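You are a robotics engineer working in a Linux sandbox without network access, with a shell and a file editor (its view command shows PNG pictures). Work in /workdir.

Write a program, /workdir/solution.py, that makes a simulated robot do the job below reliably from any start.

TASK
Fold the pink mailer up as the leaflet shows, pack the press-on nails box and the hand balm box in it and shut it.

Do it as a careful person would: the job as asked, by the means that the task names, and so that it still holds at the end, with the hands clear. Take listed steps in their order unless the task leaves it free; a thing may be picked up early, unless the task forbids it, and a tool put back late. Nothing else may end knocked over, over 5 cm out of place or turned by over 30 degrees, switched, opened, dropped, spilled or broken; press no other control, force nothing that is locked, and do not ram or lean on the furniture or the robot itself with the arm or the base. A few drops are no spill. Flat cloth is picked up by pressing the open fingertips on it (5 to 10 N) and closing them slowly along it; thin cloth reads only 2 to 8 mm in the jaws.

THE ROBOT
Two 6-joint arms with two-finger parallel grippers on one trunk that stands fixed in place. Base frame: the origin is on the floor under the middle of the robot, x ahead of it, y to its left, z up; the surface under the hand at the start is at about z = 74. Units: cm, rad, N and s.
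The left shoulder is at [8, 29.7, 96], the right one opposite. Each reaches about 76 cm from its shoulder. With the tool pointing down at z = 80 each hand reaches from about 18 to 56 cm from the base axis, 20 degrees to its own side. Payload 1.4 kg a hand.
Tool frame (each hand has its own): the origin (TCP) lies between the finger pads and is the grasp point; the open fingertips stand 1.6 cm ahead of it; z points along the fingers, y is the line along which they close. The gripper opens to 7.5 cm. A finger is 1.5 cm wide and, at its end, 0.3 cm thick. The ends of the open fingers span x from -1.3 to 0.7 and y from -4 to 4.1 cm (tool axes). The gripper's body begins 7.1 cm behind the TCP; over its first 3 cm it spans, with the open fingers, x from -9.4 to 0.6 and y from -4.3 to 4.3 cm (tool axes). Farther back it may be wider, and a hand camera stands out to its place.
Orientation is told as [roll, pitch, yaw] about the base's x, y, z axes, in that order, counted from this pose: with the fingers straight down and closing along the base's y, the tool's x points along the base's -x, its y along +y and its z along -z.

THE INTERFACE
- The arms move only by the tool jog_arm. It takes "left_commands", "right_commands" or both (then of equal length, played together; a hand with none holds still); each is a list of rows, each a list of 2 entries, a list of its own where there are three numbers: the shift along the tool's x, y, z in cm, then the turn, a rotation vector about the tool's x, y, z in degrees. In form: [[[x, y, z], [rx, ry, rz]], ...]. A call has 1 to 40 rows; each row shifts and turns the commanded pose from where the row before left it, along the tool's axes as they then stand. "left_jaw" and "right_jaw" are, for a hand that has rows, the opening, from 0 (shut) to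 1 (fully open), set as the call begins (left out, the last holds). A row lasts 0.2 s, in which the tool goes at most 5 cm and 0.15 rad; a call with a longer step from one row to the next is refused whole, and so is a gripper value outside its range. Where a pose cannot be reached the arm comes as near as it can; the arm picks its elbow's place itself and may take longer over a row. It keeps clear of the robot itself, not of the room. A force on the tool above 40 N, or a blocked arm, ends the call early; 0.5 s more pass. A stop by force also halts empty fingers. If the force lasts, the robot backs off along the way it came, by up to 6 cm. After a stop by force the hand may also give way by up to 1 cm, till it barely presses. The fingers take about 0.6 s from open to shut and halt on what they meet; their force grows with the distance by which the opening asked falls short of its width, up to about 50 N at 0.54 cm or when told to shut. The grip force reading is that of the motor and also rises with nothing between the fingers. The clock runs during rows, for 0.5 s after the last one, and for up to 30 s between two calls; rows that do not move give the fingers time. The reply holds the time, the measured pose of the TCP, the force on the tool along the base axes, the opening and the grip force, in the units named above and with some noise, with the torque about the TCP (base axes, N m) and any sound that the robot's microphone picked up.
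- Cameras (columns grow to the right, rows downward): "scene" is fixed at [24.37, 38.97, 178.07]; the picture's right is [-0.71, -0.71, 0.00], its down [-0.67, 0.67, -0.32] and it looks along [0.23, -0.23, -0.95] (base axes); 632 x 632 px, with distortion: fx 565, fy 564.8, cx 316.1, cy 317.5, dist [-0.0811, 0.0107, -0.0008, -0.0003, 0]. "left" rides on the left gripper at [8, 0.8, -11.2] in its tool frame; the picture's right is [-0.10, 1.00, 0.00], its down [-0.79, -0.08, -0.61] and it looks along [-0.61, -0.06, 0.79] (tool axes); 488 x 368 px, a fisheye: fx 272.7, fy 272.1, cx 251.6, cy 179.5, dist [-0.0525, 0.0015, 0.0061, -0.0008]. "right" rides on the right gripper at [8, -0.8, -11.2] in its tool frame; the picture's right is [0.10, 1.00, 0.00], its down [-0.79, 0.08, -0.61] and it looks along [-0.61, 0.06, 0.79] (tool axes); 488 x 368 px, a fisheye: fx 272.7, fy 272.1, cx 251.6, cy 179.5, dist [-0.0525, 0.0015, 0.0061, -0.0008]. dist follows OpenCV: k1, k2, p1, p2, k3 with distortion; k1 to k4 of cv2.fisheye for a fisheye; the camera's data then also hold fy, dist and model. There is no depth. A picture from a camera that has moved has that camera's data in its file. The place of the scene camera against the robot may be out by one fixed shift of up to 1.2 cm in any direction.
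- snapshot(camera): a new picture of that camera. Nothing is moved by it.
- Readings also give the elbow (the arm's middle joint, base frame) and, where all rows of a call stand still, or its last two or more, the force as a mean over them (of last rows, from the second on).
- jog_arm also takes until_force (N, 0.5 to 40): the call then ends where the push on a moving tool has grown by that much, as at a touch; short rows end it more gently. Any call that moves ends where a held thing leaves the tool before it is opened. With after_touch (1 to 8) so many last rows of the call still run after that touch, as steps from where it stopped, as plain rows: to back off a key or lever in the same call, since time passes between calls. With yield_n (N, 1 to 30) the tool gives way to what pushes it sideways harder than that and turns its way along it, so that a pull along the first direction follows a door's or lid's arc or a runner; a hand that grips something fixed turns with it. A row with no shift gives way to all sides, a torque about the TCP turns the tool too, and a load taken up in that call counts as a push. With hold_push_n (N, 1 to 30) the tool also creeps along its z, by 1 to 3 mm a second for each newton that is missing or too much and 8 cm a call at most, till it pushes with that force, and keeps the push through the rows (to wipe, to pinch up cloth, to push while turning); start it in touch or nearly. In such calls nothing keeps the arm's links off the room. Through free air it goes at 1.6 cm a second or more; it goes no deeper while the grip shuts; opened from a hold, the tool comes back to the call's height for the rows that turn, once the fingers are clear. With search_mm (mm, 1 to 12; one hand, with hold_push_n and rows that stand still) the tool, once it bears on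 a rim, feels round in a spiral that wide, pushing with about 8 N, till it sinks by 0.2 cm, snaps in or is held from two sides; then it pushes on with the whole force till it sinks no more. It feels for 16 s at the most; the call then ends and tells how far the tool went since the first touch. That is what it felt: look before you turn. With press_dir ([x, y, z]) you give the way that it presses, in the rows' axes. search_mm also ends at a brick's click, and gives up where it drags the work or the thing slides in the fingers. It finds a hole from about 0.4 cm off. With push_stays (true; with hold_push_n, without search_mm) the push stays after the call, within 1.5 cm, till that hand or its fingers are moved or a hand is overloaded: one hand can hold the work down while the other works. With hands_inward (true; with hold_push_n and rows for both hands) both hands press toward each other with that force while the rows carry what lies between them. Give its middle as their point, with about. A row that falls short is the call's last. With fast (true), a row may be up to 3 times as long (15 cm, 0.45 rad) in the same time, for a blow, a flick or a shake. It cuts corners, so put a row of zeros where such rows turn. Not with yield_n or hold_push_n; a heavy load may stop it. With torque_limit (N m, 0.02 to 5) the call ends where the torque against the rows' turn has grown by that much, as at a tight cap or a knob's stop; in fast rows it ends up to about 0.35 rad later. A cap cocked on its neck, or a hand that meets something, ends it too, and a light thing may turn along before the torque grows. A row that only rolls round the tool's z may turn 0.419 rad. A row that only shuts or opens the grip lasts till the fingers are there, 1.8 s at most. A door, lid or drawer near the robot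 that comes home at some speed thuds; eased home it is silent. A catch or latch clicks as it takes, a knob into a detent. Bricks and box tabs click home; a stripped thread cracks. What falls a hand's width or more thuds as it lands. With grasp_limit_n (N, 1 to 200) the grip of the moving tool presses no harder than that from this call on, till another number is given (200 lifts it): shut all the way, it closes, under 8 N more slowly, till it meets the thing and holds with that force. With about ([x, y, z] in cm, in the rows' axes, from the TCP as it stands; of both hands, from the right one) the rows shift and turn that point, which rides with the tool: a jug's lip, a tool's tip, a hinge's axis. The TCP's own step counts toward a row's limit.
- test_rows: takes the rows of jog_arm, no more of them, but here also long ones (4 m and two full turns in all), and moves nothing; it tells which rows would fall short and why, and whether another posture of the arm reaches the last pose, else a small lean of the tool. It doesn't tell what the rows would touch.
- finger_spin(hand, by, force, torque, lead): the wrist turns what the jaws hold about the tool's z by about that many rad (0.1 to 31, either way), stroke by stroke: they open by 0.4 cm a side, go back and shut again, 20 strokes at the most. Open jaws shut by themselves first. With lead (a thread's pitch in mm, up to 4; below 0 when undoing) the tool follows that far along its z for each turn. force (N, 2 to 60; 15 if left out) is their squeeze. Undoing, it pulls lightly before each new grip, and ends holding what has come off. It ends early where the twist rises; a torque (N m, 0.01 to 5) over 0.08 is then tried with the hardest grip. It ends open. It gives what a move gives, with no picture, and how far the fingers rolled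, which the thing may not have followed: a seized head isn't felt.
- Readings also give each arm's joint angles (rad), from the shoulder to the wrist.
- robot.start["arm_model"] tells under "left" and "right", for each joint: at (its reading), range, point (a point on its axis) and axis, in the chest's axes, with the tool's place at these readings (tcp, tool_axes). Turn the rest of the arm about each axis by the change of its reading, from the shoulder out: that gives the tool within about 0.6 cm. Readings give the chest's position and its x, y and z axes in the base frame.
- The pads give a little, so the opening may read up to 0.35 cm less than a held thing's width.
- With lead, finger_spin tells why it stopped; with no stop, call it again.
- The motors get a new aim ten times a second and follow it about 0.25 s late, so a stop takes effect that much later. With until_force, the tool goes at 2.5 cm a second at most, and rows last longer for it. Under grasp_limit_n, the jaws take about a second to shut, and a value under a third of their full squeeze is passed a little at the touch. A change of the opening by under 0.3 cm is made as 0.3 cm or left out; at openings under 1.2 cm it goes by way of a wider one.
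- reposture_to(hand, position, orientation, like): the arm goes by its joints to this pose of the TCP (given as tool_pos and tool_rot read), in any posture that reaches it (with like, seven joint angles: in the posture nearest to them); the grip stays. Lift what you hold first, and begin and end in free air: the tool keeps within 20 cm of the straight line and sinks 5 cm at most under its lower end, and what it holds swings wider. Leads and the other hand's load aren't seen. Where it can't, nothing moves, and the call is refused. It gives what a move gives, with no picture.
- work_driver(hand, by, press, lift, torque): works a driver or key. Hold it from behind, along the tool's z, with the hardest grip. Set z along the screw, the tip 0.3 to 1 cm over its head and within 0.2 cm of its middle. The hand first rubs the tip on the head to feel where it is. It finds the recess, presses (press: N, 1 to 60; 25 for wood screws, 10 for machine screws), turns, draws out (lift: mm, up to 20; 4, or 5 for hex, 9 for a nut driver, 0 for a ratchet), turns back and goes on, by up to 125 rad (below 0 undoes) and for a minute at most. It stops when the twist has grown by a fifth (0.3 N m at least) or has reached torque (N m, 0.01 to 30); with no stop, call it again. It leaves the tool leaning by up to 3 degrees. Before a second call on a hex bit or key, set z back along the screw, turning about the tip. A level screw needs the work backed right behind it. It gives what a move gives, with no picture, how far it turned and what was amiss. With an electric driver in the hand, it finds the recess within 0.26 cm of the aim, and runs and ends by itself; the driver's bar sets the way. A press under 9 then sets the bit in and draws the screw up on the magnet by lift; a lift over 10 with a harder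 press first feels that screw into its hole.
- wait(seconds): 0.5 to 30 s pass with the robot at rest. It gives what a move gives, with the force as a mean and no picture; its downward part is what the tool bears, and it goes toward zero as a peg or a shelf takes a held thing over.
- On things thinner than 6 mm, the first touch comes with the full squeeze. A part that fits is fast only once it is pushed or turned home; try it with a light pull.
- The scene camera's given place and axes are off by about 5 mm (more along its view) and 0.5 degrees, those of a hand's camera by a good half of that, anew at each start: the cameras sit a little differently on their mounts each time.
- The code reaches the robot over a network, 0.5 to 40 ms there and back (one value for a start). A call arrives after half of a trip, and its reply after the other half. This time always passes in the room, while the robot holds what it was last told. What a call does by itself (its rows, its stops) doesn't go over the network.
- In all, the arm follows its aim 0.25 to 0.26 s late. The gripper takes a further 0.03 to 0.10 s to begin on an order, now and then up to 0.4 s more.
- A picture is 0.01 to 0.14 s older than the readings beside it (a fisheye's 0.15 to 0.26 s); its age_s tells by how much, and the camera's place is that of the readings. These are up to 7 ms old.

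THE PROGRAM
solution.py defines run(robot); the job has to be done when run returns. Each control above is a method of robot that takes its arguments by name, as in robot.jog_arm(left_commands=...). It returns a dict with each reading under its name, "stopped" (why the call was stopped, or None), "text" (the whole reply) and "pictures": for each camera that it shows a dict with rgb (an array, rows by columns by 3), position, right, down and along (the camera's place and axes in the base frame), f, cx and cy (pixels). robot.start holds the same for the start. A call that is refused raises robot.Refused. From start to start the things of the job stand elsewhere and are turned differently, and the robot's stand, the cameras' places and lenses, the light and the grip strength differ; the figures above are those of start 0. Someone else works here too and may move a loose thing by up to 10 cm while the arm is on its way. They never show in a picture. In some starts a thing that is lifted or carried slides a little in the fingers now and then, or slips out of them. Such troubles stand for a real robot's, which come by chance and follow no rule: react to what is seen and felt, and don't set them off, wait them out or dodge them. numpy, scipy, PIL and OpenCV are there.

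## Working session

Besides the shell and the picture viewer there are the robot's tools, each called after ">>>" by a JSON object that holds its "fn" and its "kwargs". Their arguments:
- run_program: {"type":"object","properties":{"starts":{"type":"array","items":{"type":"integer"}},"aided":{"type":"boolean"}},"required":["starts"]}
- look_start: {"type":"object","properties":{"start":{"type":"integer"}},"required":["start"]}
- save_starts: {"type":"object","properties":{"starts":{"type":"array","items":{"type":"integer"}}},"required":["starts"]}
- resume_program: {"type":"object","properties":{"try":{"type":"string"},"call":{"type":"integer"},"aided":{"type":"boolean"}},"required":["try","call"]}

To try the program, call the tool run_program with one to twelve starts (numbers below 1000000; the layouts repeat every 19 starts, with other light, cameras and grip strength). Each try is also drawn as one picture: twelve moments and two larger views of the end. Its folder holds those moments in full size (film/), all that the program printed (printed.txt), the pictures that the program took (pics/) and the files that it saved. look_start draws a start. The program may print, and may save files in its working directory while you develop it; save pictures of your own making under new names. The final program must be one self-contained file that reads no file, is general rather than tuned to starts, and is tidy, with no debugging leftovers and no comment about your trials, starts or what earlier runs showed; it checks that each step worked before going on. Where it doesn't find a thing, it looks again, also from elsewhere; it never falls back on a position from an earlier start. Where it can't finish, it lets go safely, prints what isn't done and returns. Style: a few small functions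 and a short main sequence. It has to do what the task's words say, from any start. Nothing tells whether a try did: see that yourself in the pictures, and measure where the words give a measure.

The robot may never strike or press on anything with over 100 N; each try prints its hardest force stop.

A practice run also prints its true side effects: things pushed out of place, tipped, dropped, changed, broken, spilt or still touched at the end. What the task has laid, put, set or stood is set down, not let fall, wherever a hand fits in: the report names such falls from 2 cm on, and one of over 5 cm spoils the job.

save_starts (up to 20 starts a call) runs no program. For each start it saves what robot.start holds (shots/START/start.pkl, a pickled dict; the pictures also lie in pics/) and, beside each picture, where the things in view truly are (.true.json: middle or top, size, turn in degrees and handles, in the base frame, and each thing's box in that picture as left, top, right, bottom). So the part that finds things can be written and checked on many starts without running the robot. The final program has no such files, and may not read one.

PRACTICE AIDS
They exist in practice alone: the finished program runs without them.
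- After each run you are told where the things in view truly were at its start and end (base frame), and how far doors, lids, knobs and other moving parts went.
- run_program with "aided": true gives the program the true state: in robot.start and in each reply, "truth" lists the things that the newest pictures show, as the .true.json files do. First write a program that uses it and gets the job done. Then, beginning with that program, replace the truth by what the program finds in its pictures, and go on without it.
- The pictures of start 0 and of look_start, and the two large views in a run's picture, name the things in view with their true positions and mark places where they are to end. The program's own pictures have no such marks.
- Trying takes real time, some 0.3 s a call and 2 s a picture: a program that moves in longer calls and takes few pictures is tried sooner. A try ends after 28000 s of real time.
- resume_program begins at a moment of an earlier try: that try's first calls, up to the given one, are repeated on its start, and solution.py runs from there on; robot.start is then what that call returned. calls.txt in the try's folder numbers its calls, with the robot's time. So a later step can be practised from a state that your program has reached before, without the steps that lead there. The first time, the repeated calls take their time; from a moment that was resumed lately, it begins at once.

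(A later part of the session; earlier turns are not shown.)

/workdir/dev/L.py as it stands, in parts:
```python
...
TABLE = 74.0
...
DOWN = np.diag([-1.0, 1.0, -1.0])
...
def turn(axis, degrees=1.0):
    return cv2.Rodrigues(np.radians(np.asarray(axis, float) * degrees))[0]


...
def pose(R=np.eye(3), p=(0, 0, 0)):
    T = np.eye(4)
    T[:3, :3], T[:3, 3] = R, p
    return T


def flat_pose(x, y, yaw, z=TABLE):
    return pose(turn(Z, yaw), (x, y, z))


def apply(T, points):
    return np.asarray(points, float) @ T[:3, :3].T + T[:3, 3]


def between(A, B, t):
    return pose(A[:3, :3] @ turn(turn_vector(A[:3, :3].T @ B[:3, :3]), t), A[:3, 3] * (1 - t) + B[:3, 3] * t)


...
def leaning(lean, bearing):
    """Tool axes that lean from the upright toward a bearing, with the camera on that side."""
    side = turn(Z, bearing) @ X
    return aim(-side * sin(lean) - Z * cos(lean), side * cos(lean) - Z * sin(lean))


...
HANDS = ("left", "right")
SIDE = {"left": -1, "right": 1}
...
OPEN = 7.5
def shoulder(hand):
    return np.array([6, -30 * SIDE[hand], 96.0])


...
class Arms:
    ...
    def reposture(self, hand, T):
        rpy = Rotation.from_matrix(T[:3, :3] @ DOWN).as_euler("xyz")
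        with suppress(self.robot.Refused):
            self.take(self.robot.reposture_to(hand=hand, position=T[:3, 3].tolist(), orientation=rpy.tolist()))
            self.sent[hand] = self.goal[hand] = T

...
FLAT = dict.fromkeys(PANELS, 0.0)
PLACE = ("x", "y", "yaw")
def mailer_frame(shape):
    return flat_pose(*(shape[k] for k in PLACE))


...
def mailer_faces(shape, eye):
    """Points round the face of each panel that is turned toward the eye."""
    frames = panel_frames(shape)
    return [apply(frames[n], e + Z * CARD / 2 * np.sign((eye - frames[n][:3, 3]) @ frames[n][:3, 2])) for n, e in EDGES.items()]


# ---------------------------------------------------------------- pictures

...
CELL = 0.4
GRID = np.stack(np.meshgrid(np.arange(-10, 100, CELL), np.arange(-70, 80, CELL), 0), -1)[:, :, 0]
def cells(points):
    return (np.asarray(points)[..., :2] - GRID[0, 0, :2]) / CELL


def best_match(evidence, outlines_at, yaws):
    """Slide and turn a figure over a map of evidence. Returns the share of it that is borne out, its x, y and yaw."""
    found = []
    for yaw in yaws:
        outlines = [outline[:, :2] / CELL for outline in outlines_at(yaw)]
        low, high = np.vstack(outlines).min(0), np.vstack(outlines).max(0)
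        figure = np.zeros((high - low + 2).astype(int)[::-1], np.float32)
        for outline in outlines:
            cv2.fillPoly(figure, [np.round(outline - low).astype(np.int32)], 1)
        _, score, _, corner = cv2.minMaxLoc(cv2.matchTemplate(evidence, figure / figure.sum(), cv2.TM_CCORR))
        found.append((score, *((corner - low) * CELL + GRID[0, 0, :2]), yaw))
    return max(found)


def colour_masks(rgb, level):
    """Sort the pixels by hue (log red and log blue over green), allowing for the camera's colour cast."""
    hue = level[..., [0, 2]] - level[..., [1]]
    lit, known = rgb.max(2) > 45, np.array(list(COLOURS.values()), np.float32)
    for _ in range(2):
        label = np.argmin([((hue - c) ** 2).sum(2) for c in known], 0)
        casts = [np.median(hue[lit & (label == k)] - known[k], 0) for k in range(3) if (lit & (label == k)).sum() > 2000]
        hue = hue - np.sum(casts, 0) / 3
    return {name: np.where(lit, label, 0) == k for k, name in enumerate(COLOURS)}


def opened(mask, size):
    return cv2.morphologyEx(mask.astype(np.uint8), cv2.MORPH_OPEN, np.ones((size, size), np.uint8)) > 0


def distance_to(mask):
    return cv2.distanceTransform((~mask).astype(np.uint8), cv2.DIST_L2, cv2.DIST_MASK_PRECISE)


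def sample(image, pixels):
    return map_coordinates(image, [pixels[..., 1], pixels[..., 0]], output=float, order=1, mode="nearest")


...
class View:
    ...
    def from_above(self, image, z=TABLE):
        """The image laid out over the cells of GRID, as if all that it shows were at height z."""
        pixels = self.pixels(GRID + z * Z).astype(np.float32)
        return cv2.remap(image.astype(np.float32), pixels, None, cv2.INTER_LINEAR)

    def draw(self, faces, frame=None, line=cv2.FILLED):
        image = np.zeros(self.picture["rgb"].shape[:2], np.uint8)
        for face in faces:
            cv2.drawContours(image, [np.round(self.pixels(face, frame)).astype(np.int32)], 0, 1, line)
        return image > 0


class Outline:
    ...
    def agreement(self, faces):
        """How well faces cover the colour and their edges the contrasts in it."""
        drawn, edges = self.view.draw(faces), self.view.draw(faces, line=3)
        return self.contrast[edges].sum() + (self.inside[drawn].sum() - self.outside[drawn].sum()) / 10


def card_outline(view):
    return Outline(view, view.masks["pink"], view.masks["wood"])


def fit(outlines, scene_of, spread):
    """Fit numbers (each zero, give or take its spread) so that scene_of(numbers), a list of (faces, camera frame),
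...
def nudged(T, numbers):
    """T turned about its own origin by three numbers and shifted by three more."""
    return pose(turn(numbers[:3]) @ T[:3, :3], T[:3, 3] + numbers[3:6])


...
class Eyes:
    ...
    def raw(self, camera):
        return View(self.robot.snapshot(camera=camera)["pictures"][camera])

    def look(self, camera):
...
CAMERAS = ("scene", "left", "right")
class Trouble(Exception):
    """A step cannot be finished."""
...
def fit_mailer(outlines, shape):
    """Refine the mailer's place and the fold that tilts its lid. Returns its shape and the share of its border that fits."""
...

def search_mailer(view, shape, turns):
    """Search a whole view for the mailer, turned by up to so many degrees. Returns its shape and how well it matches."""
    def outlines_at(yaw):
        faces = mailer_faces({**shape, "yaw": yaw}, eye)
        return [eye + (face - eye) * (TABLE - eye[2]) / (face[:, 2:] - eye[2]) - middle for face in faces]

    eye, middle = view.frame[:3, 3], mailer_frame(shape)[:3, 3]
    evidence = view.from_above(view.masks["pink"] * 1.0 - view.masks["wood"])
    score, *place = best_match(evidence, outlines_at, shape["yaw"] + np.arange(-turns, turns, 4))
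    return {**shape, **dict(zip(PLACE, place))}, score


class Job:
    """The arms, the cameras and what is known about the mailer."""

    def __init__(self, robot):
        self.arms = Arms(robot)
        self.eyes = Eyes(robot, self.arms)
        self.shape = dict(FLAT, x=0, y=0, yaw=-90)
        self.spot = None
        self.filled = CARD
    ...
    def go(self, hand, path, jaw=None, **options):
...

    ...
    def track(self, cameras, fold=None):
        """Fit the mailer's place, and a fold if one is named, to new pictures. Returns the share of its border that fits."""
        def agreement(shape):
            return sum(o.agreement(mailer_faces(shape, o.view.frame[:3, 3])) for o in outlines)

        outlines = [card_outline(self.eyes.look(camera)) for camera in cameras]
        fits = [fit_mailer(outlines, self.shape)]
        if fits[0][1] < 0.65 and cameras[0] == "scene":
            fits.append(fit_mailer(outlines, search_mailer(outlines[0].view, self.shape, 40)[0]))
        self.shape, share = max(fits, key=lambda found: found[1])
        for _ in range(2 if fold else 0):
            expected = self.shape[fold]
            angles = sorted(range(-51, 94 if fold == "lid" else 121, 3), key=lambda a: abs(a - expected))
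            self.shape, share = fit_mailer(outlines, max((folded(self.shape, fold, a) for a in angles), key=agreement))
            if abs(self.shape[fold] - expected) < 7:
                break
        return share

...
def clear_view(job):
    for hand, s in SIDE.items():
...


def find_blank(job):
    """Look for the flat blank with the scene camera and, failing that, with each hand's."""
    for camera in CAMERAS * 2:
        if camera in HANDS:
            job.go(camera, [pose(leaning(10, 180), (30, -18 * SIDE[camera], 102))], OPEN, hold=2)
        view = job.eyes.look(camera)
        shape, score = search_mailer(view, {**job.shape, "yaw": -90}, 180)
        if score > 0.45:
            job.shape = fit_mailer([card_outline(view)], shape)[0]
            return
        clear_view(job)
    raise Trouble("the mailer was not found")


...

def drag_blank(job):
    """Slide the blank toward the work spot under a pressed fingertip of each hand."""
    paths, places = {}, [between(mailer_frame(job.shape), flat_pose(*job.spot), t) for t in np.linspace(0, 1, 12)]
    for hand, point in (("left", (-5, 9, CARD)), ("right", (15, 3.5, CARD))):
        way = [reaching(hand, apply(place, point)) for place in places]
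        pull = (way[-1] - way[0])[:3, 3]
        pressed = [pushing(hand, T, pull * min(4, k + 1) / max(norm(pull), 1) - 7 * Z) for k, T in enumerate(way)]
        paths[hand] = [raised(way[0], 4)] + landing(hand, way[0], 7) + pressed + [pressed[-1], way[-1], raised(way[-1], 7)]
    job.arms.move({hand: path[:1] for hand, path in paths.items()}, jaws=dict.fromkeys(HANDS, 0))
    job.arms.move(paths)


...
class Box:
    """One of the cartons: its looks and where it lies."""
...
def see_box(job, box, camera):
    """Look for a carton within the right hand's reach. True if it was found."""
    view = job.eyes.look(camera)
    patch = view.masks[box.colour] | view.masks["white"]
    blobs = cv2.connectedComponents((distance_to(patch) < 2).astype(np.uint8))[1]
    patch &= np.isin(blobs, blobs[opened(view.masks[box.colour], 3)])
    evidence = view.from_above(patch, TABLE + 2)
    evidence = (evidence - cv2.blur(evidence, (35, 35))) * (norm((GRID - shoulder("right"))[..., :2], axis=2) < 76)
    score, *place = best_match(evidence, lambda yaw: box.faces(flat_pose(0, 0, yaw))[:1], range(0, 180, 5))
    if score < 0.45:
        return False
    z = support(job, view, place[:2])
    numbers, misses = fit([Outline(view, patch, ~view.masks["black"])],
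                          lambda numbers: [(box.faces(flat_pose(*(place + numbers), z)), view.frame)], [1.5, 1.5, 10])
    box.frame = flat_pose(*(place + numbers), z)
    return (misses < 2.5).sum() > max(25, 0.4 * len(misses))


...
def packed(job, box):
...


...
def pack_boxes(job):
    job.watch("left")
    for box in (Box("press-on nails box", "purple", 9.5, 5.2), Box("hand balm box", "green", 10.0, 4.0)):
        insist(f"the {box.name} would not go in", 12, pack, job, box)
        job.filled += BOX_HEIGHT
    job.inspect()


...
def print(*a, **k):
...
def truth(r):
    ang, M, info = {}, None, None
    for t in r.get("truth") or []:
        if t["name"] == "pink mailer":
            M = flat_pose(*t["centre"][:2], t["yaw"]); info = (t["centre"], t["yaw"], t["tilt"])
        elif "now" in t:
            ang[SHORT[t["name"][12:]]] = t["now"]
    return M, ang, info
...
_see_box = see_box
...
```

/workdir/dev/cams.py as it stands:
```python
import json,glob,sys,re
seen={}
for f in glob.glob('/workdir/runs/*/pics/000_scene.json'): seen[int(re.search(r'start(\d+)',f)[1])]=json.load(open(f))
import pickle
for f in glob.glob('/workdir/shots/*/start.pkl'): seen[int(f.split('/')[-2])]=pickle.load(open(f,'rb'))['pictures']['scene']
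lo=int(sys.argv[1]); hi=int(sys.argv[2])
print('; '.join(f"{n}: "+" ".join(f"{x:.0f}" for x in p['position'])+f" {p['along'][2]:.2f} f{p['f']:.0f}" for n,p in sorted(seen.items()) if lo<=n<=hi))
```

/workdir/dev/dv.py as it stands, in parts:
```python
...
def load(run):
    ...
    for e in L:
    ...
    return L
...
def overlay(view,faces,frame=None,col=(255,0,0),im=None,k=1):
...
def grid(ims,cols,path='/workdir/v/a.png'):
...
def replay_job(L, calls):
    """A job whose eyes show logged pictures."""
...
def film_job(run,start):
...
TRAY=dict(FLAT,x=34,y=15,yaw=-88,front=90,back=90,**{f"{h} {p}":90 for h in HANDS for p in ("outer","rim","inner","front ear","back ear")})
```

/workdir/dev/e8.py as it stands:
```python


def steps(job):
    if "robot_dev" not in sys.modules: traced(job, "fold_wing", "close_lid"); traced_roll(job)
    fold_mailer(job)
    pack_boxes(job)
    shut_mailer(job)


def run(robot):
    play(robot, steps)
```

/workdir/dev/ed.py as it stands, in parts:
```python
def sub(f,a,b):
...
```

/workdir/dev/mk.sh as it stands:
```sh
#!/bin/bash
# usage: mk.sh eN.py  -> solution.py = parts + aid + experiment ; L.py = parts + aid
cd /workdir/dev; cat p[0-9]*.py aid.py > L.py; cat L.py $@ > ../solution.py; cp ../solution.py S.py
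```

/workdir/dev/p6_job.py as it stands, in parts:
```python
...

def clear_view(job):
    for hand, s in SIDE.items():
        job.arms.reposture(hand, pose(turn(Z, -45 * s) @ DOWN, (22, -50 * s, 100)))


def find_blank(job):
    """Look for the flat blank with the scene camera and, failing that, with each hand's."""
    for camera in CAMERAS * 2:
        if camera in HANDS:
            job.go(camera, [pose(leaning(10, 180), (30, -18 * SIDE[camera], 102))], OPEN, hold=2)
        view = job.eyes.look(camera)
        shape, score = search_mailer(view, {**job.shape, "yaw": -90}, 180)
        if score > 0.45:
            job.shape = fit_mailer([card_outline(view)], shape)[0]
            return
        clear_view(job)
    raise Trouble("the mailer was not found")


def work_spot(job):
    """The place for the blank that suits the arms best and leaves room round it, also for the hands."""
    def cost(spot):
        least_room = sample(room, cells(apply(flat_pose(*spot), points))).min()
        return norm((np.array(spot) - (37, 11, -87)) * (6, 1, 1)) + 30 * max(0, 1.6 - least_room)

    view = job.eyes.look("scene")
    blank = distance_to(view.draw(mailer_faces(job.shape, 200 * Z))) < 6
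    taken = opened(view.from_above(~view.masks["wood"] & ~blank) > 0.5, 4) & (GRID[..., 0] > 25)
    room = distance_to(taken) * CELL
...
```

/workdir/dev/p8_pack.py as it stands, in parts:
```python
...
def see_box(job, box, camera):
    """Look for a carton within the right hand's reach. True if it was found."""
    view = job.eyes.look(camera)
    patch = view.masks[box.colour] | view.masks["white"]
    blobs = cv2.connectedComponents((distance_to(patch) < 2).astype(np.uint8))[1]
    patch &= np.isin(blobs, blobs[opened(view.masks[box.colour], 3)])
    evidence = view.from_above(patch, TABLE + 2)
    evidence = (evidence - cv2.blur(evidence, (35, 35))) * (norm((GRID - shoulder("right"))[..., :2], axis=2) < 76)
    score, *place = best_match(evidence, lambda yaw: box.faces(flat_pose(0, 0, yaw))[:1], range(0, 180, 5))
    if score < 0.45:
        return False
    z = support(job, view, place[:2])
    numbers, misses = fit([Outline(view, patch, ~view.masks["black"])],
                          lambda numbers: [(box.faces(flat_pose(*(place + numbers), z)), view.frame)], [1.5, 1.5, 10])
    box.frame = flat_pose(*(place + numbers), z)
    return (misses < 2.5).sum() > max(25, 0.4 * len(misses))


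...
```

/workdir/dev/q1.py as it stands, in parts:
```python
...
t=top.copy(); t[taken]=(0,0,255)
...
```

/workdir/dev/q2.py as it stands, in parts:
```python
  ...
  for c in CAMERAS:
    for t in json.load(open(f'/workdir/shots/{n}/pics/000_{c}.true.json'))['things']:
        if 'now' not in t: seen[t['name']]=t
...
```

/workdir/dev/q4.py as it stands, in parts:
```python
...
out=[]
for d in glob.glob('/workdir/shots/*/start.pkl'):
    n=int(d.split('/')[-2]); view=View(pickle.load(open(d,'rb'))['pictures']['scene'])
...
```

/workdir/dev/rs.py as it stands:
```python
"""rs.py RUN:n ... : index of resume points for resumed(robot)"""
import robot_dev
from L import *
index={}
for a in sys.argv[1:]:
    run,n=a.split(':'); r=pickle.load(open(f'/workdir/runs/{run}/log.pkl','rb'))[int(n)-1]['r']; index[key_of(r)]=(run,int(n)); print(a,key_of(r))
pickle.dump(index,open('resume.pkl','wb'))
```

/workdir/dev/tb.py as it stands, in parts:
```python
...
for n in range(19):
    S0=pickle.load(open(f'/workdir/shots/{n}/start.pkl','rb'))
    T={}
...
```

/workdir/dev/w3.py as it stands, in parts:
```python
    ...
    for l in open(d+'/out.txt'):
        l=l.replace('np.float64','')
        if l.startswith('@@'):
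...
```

View /workdir/v/a.png

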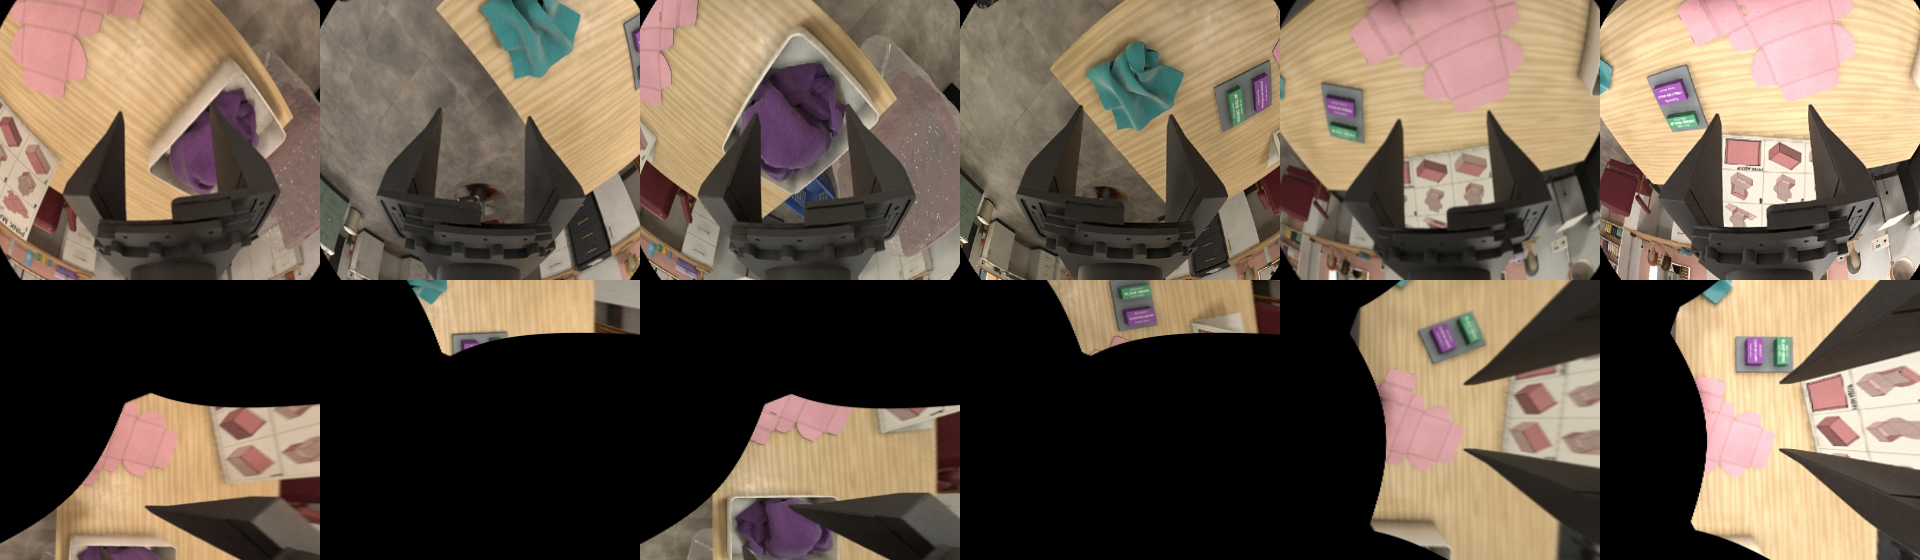

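```bash
cd /workdir/dev; cat > ed1.py <<'E'
from ed import *
f='p6_job.py'
between(f,'def search_mailer(','class Job:','''def search_mailer(view, shape, turns, within):
    """Search a view for the mailer, turned by up to so many degrees. Returns its shape and how well it matches."""
    def outlines_at(yaw):
        faces = mailer_faces({**shape, "yaw": yaw}, eye)
        shadows = [eye + (face - eye) * (eye[2] - TABLE) / np.maximum(eye[2] - face[:, 2:], 1) for face in faces]
        return [np.clip(shadow - middle, -30, 30) for shadow in shadows]

    eye, middle = view.frame[:3, 3], mailer_frame(shape)[:3, 3]
    evidence = view.from_above(view.masks["pink"] * 1.0 - view.masks["wood"])
    near = norm((GRID - middle)[..., :2], axis=2) < within
    score, *place = best_match(evidence, near, outlines_at, shape["yaw"] + np.arange(-turns, turns, 4))
    return {**shape, **dict(zip(PLACE, place))}, score


''')
sub(f,'search_mailer(outlines[0].view, self.shape, 40)[0]','search_mailer(outlines[0].view, self.shape, 40, 13)[0]')
sub(f,'max(fits, key=lambda found: found[1])','max(fits, key=lambda found: agreement(found[0]))')
between(f,'def find_blank(','def drag_blank(','''def overlook(job, hand):
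    """A hand's view of the table from high up."""
    job.go(hand, [pose(leaning(8, 180), (31, -18 * SIDE[hand], 104))], OPEN, hold=2)
    return job.eyes.look(hand)


def find_blank(job):
    """Look for the flat blank with the scene camera and, failing that, with each hand's."""
    for camera in CAMERAS * 2:
        view = overlook(job, camera) if camera in HANDS else job.eyes.look(camera)
        shape, score = search_mailer(view, {**job.shape, "yaw": -90}, 180, 90)
        if score > 0.45:
            job.shape = fit_mailer([card_outline(view)], shape)[0]
            return
        clear_view(job)
    raise Trouble("the mailer was not found")


def free_room(job):
    """A map of how far it is to the nearest thing other than the blank (cm); below zero inside such a thing."""
    scene, near, faces = job.eyes.look("scene"), overlook(job, "left"), mailer_faces(job.shape, 200 * Z)
    near.frame = nudged(near.frame, fit([card_outline(near)], lambda e: [(faces, nudged(near.frame, e))], [3] * 3 + [1] * 3)[0])
    bare = [view.from_above(view.masks["wood"] | (distance_to(view.draw(faces)) < 6)) for view in (scene, near)]
    taken = opened(np.maximum(*bare) < 0.5, 4) & (GRID[..., 0] > 27)
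    return (distance_to(taken) - distance_to(~taken)) * CELL


def work_spot(job):
    """The place for the blank that suits the arms best and leaves room round it, first for fingertips, then for a wrist."""
    def cost(spot):
        lack = np.maximum(0, 1.8 - sample(room, cells(apply(flat_pose(*spot), points))))
        return norm((np.array(spot) - (37, 11, -87)) * (6, 1, 1)) + 5 * lack[:2].max() + 30 * (lack[2:6].max() + lack[6:].max())

    room, wrist, fingertips = free_room(job), [(-31, 0, 0), (-31, 8, 0)], [(25, -2, 0), (25, 2, 0), (17.5, 9, 0), (17.5, 12, 0)]
    points = np.vstack([wrist, fingertips, *mailer_faces(dict(FLAT, x=0, y=0, yaw=0), 200 * Z)])
    return min(((x, y, yaw) for x in range(35, 38) for y in range(4, 30) for yaw in range(-93, -80, 3)), key=cost)


''')
f='p4_see.py'
between(f,'def best_match(','def colour_masks(','''def best_match(evidence, allowed, outlines_at, yaws):
    """Slide and turn a figure over the allowed cells of a map of evidence.
    Returns the share of it that is borne out, its x, y and yaw."""
    found = []
    for yaw in yaws:
        outlines = [np.round(outline[:, :2] / CELL).astype(np.int32) for outline in outlines_at(yaw)]
        half = np.abs(np.vstack(outlines)).max()
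        figure = np.zeros((2 * half + 1, 2 * half + 1), np.float32)
        for outline in outlines:
            cv2.fillPoly(figure, [outline + half], 1)
        scores = cv2.filter2D(evidence, -1, figure / figure.sum(), borderType=cv2.BORDER_CONSTANT)[allowed]
        found.append((scores.max(), *GRID[allowed][scores.argmax(), :2], yaw))
    return max(found)


''')
f='p8_pack.py'
sub(f,'''    evidence = (evidence - cv2.blur(evidence, (35, 35))) * (norm((GRID - shoulder("right"))[..., :2], axis=2) < 76)
    score, *place = best_match(evidence, lambda yaw''','''    evidence, in_reach = evidence - cv2.blur(evidence, (35, 35)), norm((GRID - shoulder("right"))[..., :2], axis=2) < 74
    score, *place = best_match(evidence, in_reach, lambda yaw''')
E
cat ed.py; python3 ed1.py; ./mk.sh e8.py; grep -n "class Job" -B4 p6_job.py; cat > q7.py <<'E'
from dv import *
import L, sys
from multiprocessing import Pool
cv2.setNumThreads(1)
def one(n):
    st=pickle.load(open(f'/workdir/shots/{n}/start.pkl','rb'))
    rb=type('R',(),{'start':st,'snapshot':staticmethod(lambda camera:{'pictures':{camera:st['pictures'][camera]}})})()
    job=Job(rb); L.overlook=lambda job,h:job.eyes.look(h); L.clear_view=lambda job:None
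    T={t['name']:t for c in CAMERAS for t in json.load(open(f'/workdir/shots/{n}/pics/000_{c}.true.json'))['things']}
    try: t0=time.time(); find_blank(job); t0=time.time()-t0
    except Trouble: return n%19,n,'not found'
    spot=work_spot(job); m=T['pink mailer']
    err=flat_pose(*m['centre'][:2],m['yaw'])@inv(mailer_frame(job.shape))
    a,b=T['press-on nails box'],T['hand balm box']; B=flat_pose(*(np.add(a['centre'],b['centre'])/2)[:2],a['yaw'])
    pts=np.vstack([[(25, -2, 0), (25, 2, 0), (17.5, 9, 0), (17.5, 12, 0)],*mailer_faces(dict(FLAT,x=0,y=0,yaw=0),200*Z)])
    d=np.abs(apply(inv(B)@err@flat_pose(*spot),pts)[:,:2])-(6.2,9.6); d=norm(np.maximum(d,0),axis=1)+np.minimum(d.max(1),0)
    return n%19,n,f"{spot[0]},{spot[1]},{spot[2]}:{d[:4].min():.1f}/{d[4:].min():.1f}"+('!' if norm(np.subtract([job.shape['x'],job.shape['y']],m['centre'][:2]))>2.5 else '')
R=sorted(Pool(4).map(one,[int(d.split('/')[-2]) for d in glob.glob('/workdir/shots/*/start.pkl')]))
for k in range(19): print(k,' '.join(r[2] for r in R if r[0]==k))
E
grep -h -o '"name": "order board"[^}]*' ../shots/201/pics/*.true.json | head -1; time python3 q7.py
```

```text
def sub(f,a,b):
    s=open(f).read(); assert s.count(a)==1,(f,a,s.count(a)); open(f,'w').write(s.replace(a,b))
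def between(f,a,b,new):
    s=open(f).read(); open(f,'w').write(s[:s.index(a)]+new+s[s.index(b):])
39-    score, *place = best_match(evidence, near, outlines_at, shape["yaw"] + np.arange(-turns, turns, 4))
40-    return {**shape, **dict(zip(PLACE, place))}, score
41-
42-
43:class Job:
"name": "order board", "centre": [44.4, -23.5, 74.4], "size": [14.0, 20.0, 0.8], "yaw": -154.0, "tilt": 0, "foot_top_z": [74.0, 74.8], "box": [44, 108, 149, 220]
0 35,29,-84:10.2/11.6 37,18,-84:2.2/2.9 37,16,-84:1.3/3.8
1 37,11,-87:11.0/11.3 37,11,-87:11.8/11.8 37,8,-87:7.7/7.0
2 36,18,-90:2.8/2.2 37,21,-93:3.7/2.1 37,22,-90:2.5/1.8
3 35,15,-93:0.9/0.2 37,19,-90:2.0/3.6 35,14,-93:1.9/1.1
4 37,11,-87:10.2/13.0 37,11,-87:9.6/11.9 37,11,-87:9.1/11.7
5 36,8,-93:2.5/6.2 37,11,-87:7.0/6.7 36,11,-87:8.2/7.3 37,11,-87:6.7/7.1 37,9,-87:6.4/6.2 37,5,-90:2.1/5.6 37,7,-87:4.4/5.8 37,11,-87:7.3/7.8 37,7,-87:5.5/6.8
6 37,10,-87:2.0/3.1 37,12,-90:2.2/4.1 37,13,-90:2.7/3.4
7 37,11,-87:5.3/8.5 37,11,-87:5.1/7.6 37,11,-87:5.8/8.6
8 37,7,-90:5.2/7.1 37,5,-90:4.7/5.1 37,5,-90:5.0/5.3
9 37,16,-90:2.7/4.7 36,17,-93:3.6/5.4 37,16,-87:2.2/4.5
10 35,25,-84:3.3/6.9 35,24,-93:1.8/5.0 36,27,-87:5.5/8.9 35,25,-84:2.5/5.9 35,20,-93:1.1/2.1 36,23,-87:1.0/4.5 36,24,-84:2.0/5.5 35,21,-93:2.1/2.3 35,23,-93:1.8/4.4 36,27,-87:5.1/8.5 35,25,-93:3.1/6.4 35,22,-93:2.6/3.5 36,25,-87:4.6/8.1 36,23,-93:2.3/2.8 35,22,-93:2.5/3.3
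11 35,10,-93:2.2/3.8 36,11,-90:2.2/4.1 37,19,-84:7.4/10.1
12 37,12,-87:2.3/3.0 37,11,-87:2.1/3.4 37,14,-87:3.0/3.6 37,14,-87:3.0/3.8
13 37,20,-93:2.2/3.1 36,15,-93:2.0/1.7 37,18,-90:1.7/4.0 37,21,-87:3.8/7.0 37,20,-90:1.8/4.3 37,20,-90:2.1/2.9
14 37,15,-87:7.9/6.5 37,12,-87:3.5/3.4 37,11,-87:3.3/4.4
15 36,24,-87:13.9/17.1 37,14,-87:3.4/6.6 37,14,-87:3.4/6.6
16 37,11,-87:7.0/8.9 37,11,-87:6.8/8.0 37,11,-87:6.3/9.3 37,11,-87:7.1/8.5
17 37,11,-87:14.4/15.2 37,11,-87:13.7/14.7 37,11,-87:15.6/16.2
18 35,14,-93:1.1/3.6 35,14,-93:1.1/3.6 35,15,-87:1.9/2.5
real	0m41.139s
user	1m19.043s
sys	0m1.905s
```

```bash
cd /workdir/dev; cat > ed1.py <<'E'
from ed import *
f='p6_job.py'
between(f,'def clear_view(','def work_spot(','''def clear_view(job):
    for hand, yaw, point in (("left", 80, (10, 56, 100)), ("right", -45, (22, -50, 100))):
        job.arms.reposture(hand, pose(turn(Z, yaw) @ DOWN, point))


def find_blank(job):
    """Look for the flat blank with the scene camera, then with the arms out of its way, then with each hand's camera."""
    for camera in ("scene", *CAMERAS * 2):
        if camera in HANDS:
            job.go(camera, [pose(leaning(10, 180), (30, -18 * SIDE[camera], 102))], OPEN, hold=2)
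        view = job.eyes.look(camera)
        shape, score = search_mailer(view, {**job.shape, "yaw": -90}, 180, 70)
        if score > 0.5:
            job.shape = fit_mailer([card_outline(view)], shape)[0]
            return
        clear_view(job)
    raise Trouble("the mailer was not found")


def free_room(job):
    """A map of how far it is to the nearest thing other than the blank (cm); below zero inside such a thing."""
    view = job.eyes.look("scene")
    blank = distance_to(view.draw(mailer_faces(job.shape, 200 * Z))) < 6
    taken = opened(view.from_above(~view.masks["wood"] & ~blank) > 0.5, 4) & (GRID[..., 0] > 25)
    return (distance_to(taken) - distance_to(~taken)) * CELL


''')
sub(f,'np.maximum(0, 1.8 - sample','np.maximum(0, 1.6 - sample')
E
python3 ed1.py; ./mk.sh e8.py; python3 cams.py 0 100000 | tr ';' '\n' | awk '$3<-25' | tr '\n' ';'; python3 chk.py | grep -E "plate|J[0-9]|hands|table|time|Error" | cut -c1-150 | tail; sed -i 's/job.shape,40)/job.shape,40,13)/' q1.py; head -c 900 vis5.py; echo; head -c 1200 vis6.py
```

```text
 1: 18 -34 178 -0.88 f536; 8: 24 -38 176 -0.92 f570; 11: 2 -27 177 -0.89 f652; 13: 10 -26 174 -0.89 f562; 32: 9 -27 177 -0.89 f581; 43: 16 -28 182 -0.93 f538; 62: 22 -32 185 -0.94 f584; 81: -1 -43 214 -0.92 f742; 119: -8 -36 210 -0.90 f766; 138: 3 -49 213 -0.89 f764; 207: 21 -37 182 -0.87 f591; 208: -6 -29 211 -0.88 f766; 212: 24 -38 176 -0.88 f656; 214: 19 -38 179 -0.90 f554; 215: 14 -30 176 -0.90 f576; 50005: 22 -30 177 -0.90 f558; 50016: -0 -26 176 -0.87 f593;#274 stands:2>inspect:1>travel:7(1) hands=1.5a
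#298 fold_front_ear:2>swing_flap:12>travel:8(1) lJ6=9.2b
#300 fold_front_ear:2>swing_flap:12>travel:9(1) lJ6=9.2b
#504 fold_back_ear:5>fold_over:11(2) hands=2.1b
#1187 fold_wing:3>swing_flap:12>travel:8(1) lJ6=8.9a
#1189 fold_wing:3>swing_flap:12>travel:9(1) lJ6=8.9a
time 532
from dv import *
from vis4 import marks, tr
for run in sys.argv[1:]:
    L=load(run); out=[]
    for pat in ("ok pack green","fold_wing","bend_tuck","close_lid"):
      for n in marks(run,pat):
        if pat=="ok pack green": n=next(i for i in range(n+1,n+12) if all(e['name']=='snapshot' for e in L[i-3:i]))
        job,V=replay_job(L,[n-2,n-1,n]); A=tr(L,n); job.shape=dict(L[n-4]['extra'][0]['shape'],back=90)
        if pat=="bend_tuck": job.shape['tuck']=52
        job.track(CAMERAS,"lid" if pat=="close_lid" else None)
        out.append(f"{pat[-4:]} {A.get('lid',0)+A.get('B',90)-90:.0f}/{job.shape['lid']:.0f}")
    print(run,*out)

from dv import *
for d in sorted(sum((glob.glob('/workdir/runs/'+g) for g in sys.argv[1:]),[])):
    L=load(d.split('/')[-1]); out=[]
    for i,e in enumerate(L[:-1]):
        if ('raise_back>watch' in e['tag'] or 'hold_side>watch' in e['tag'] or 'carry>watch' in e['tag']) and e['name']=='snapshot' and L[i+1]['name']!='snapshot' and len(out)<3:
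            job,V=replay_job(L,[i,i+1]); A={**truth(L[i-1]['r'])[1],**truth(e['r'])[1]}
            job.track(list(V),"back"); out.append(f"{A['B']+A.get('lid',0):.0f}/{job.shape['back']:.0f}")
    print(d[-7:],*out,end=' | ')
```

```bash
cd /workdir/dev; cat > q8.py <<'E'
from dv import *
import L as M
from multiprocessing import Pool
cv2.setNumThreads(1)
def one(run):
    L=load(run); out=[]; i=30; n=0; low=0; nb=0
    while i<len(L)-1:
        if L[i]['name']!='snapshot' or 'pictures' not in L[i]['r']: i+=1; continue
        cam=list(L[i]['r']['pictures'])[0]
        if 'see_box' in L[i]['tag']:
            job,V=replay_job(L,[i+1]); box=Box("press-on nails box","purple",9.5,5.2) if job.filled<1 else Box("hand balm box","green",10,4)
            ok=M._see_box(job,box,cam); t=[t for t in L[i]['r']['truth'] if t['name']==box.name]; nb+=1
            if not ok or t and norm(box.frame[:2,3]-t[0]['centre'][:2])>2: out.append(('box',i,cam,ok))
        elif cam=='scene' and 'find_blank' not in L[i]['tag']:
            j=i+1
            while j<min(i+3,len(L)) and L[j]['name']=='snapshot' and L[j]['tag']==L[i]['tag']: j+=1
            job,V=replay_job(L,list(range(i+1,j+1))); n+=1
            s,share=fit_mailer([card_outline(v) for v in V.values()],job.shape)
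            if share<0.65:
                low+=1; job.track(list(V)); d=np.array([job.shape[k]-s[k] for k in PLACE])
                if norm(d*(1,1,.3))>0.3:
                    m=[t for e in L[i:j] for t in e['r']['truth'] if t['name']=='pink mailer']
                    out.append((i,L[i]['tag'][-24:],round(share,2),np.round([s[k] for k in PLACE],1),d.round(1),m and (m[0]['centre'][:2],m[0]['yaw'])))
            i=j-1
        i+=1
    return run,n,low,nb,out
for r in Pool(4).map(one,[d.split('/')[-1] for d in glob.glob('/workdir/runs/'+sys.argv[1])]): print(*r)
E
time python3 q8.py '072*' | sed 's/np.float64//g;s/array//g' | cut -c1-600
cat > q1.py <<'E'
from dv import *
job,f=film_job('076_start111',111); job.shape=dict(TRAY,x=34.4,y=14.6)
f.queue=['398_scene','399_left','400_right','401_right']; job.track(CAMERAS); b=Box("press-on nails box","purple",9.5,5.2)
import L; print([round(job.shape[k],1) for k in PLACE],L._see_box(job,b,'right'),packed(job,b))
job,f=film_job('076_start105',105); print(f.names[-6:])
f.queue=['003_scene','004_scene']; find_blank(job); print(work_spot(job))
E
python3 q1.py | sed 's/np.float64//g'
```

```text
072_start6 31 1 6 []
072_start0 28 0 6 []
072_start11 28 2 6 []
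072_start9 29 0 7 [('box', 368, 'scene', False)]
072_start5 13 1 0 []
072_start2 29 0 9 [('box', 367, 'right', np.False_)]
072_start18 33 1 7 []
072_start4 29 0 8 [('box', 389, 'right', np.True_), ('box', 422, 'right', np.True_)]
cal True [(35.6), (10.5), (-89.4)]
[(33.8), (14.8), (-87.7)] True True
cal True [(36.8), (13.0), (-94.9)]
['282_right', '290_scene', '291_left', '292_right', '305_scene', '306_right']
(37, 25, -81)
real	1m2.564s
user	1m58.605s
sys	0m2.611s
```

```bash
cd /workdir/dev; grep -h "box " ../runs/072_start{2,4,9}/out.txt | cut -c1-150; cat > q1.py <<'E'
from dv import *
job,f=film_job('076_start105',105); ims=[]
job.shape=dict(TRAY,x=37,y=13,yaw=-93,back=81,**{f"{h} {p}":(14 if p=="inner" else 0) for h in HANDS for p in ("outer","rim","inner")})
f.queue=['305_scene','306_right']*2; print(job.track(['scene','right'],'back'),[round(job.shape[k],1) for k in (*PLACE,'back')])
for c in ('scene','right'):
    v=job.eyes.look(c); ims.append(overlay(v,mailer_faces(job.shape,v.frame[:3,3])))
    if c=='scene': s,sc=search_mailer(v,job.shape,40,13); print(sc,[round(s[k],1) for k in PLACE])
grid([cv2.resize(i,(480,420)) for i in ims],2)
job.shape=dict(TRAY,y=40); import L
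for b in (Box("","purple",9.5,5.2),Box("","green",10,4)):
    f.queue=['004_scene']; print(L._see_box(job,b,'scene'),b.frame is not None and b.frame[:3,3])
E
python3 q1.py | sed 's/np.float64//g'
```

```text
   box 368 right purple False (array([46.8, -9.7, 74.8]), 170) | true ([48.1, -10.2, 75.6], 172.0, 0)
   box 391 right purple True (array([34.3, 15.1, 74.3]), 93) | true ([35.6, 14.5, 75.1], 92.0, 0)
   box 413 right green True (array([34.8, 16.2, 76. ]), 91) | true ([36.0, 15.0, 76.8], 91.0, 0)
   box 371 scene purple True (array([ 55.8, -20.8,  74.8]), 67) | true ([57.3, -21.1, 75.6], 67.0, 0)
   box 375 right purple True (array([ 55.8, -21.2,  74.8]), 67) | true ([57.3, -21.1, 75.6], 67.0, 0)
   box 390 right purple True (array([34.1, 16.2, 74.3]), 94) | true ([35.8, 15.0, 75.1], 93.0, 0)
   box 393 scene green True (array([ 64.3, -24.3,  74.8]), 67) | true ([65.9, -24.7, 75.6], 67.0, 0)
   box 397 right green True (array([ 64.2, -24.6,  74.8]), 67) | true ([65.9, -24.7, 75.6], 67.0, 0)
   box 404 scene green True (array([ 62.7, -23. ,  74.8]), 51) | true ([64.2, -23.5, 75.6], 50.0, 0)
   box 408 right green True (array([ 62.6, -23.7,  74.8]), 50) | true ([64.2, -23.5, 75.6], 50.0, 0)
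   box 423 right green True (array([34.4, 16.7, 76. ]), 93) | true ([36.1, 14.9, 76.8], 93.0, 0)
   box 369 scene purple False False | true ([41.9, -17.1, 75.6], 114.0, 0)
cal True [(36.8), (13.0), (-94.9)]
0.9223300970873787 [(35.7), (13.6), (-86.9), (77.9)]
0.65517145 [(35.2), (14.0), (-86.9)]
True [33.01 -0.16 74.8 ]
True [51.37 -8.32 74.8 ]
```

View /workdir/v/a.png

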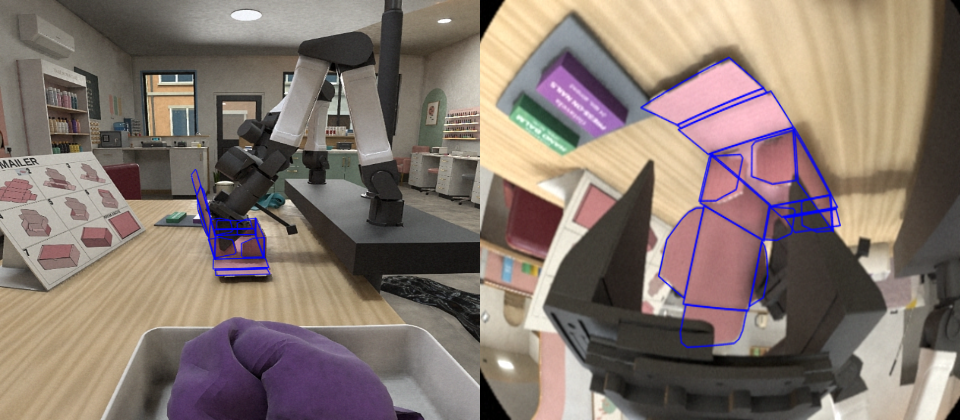

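```bash
cd /workdir/dev; python3 - <<'E'
from ed import *
sub('p8_pack.py','evidence = view.from_above(patch, TABLE + 2)','evidence = view.from_above(patch * (1 - 0.3 * view.masks["white"]), TABLE + 2)')
E
./mk.sh e8.py; python3 q1.py | tail -2;  python3 q8.py '072*' | sed 's/np.float64//g;s/array//g' | cut -c1-200; cat ../o5.sh
```

```text
False False
True [51.37 -8.32 74.8 ]
072_start6 31 1 6 []
072_start0 28 0 6 []
072_start11 28 2 6 []
072_start9 29 0 7 [('box', 368, 'scene', False)]
072_start5 13 1 0 []
072_start2 29 0 9 [('box', 367, 'right', np.False_)]
072_start18 33 1 7 []
072_start4 29 0 8 [('box', 389, 'right', np.True_), ('box', 422, 'right', np.True_)]
#!/bin/bash
# one line per start: failed attempts, stops, troubles
cd /workdir; ./o3.sh "$1" 'FAIL|TROUBLE|!!|Error|DONE|thud' 400 | sed 's/| est.*//; s/stopped in row [0-9]* //; s/the held thing lthe tool \[\]/LEFT/' | cut -c1-130 | awk '/^==/{printf "\n%s ",$2; next}{printf "%s; ",$0}' | sed 's/@@ //g; s/FAIL //g; s/t=[0-9.]* //g; s/nip_edge //g; s/runs\///; s/ ;/;/g'; echo
```

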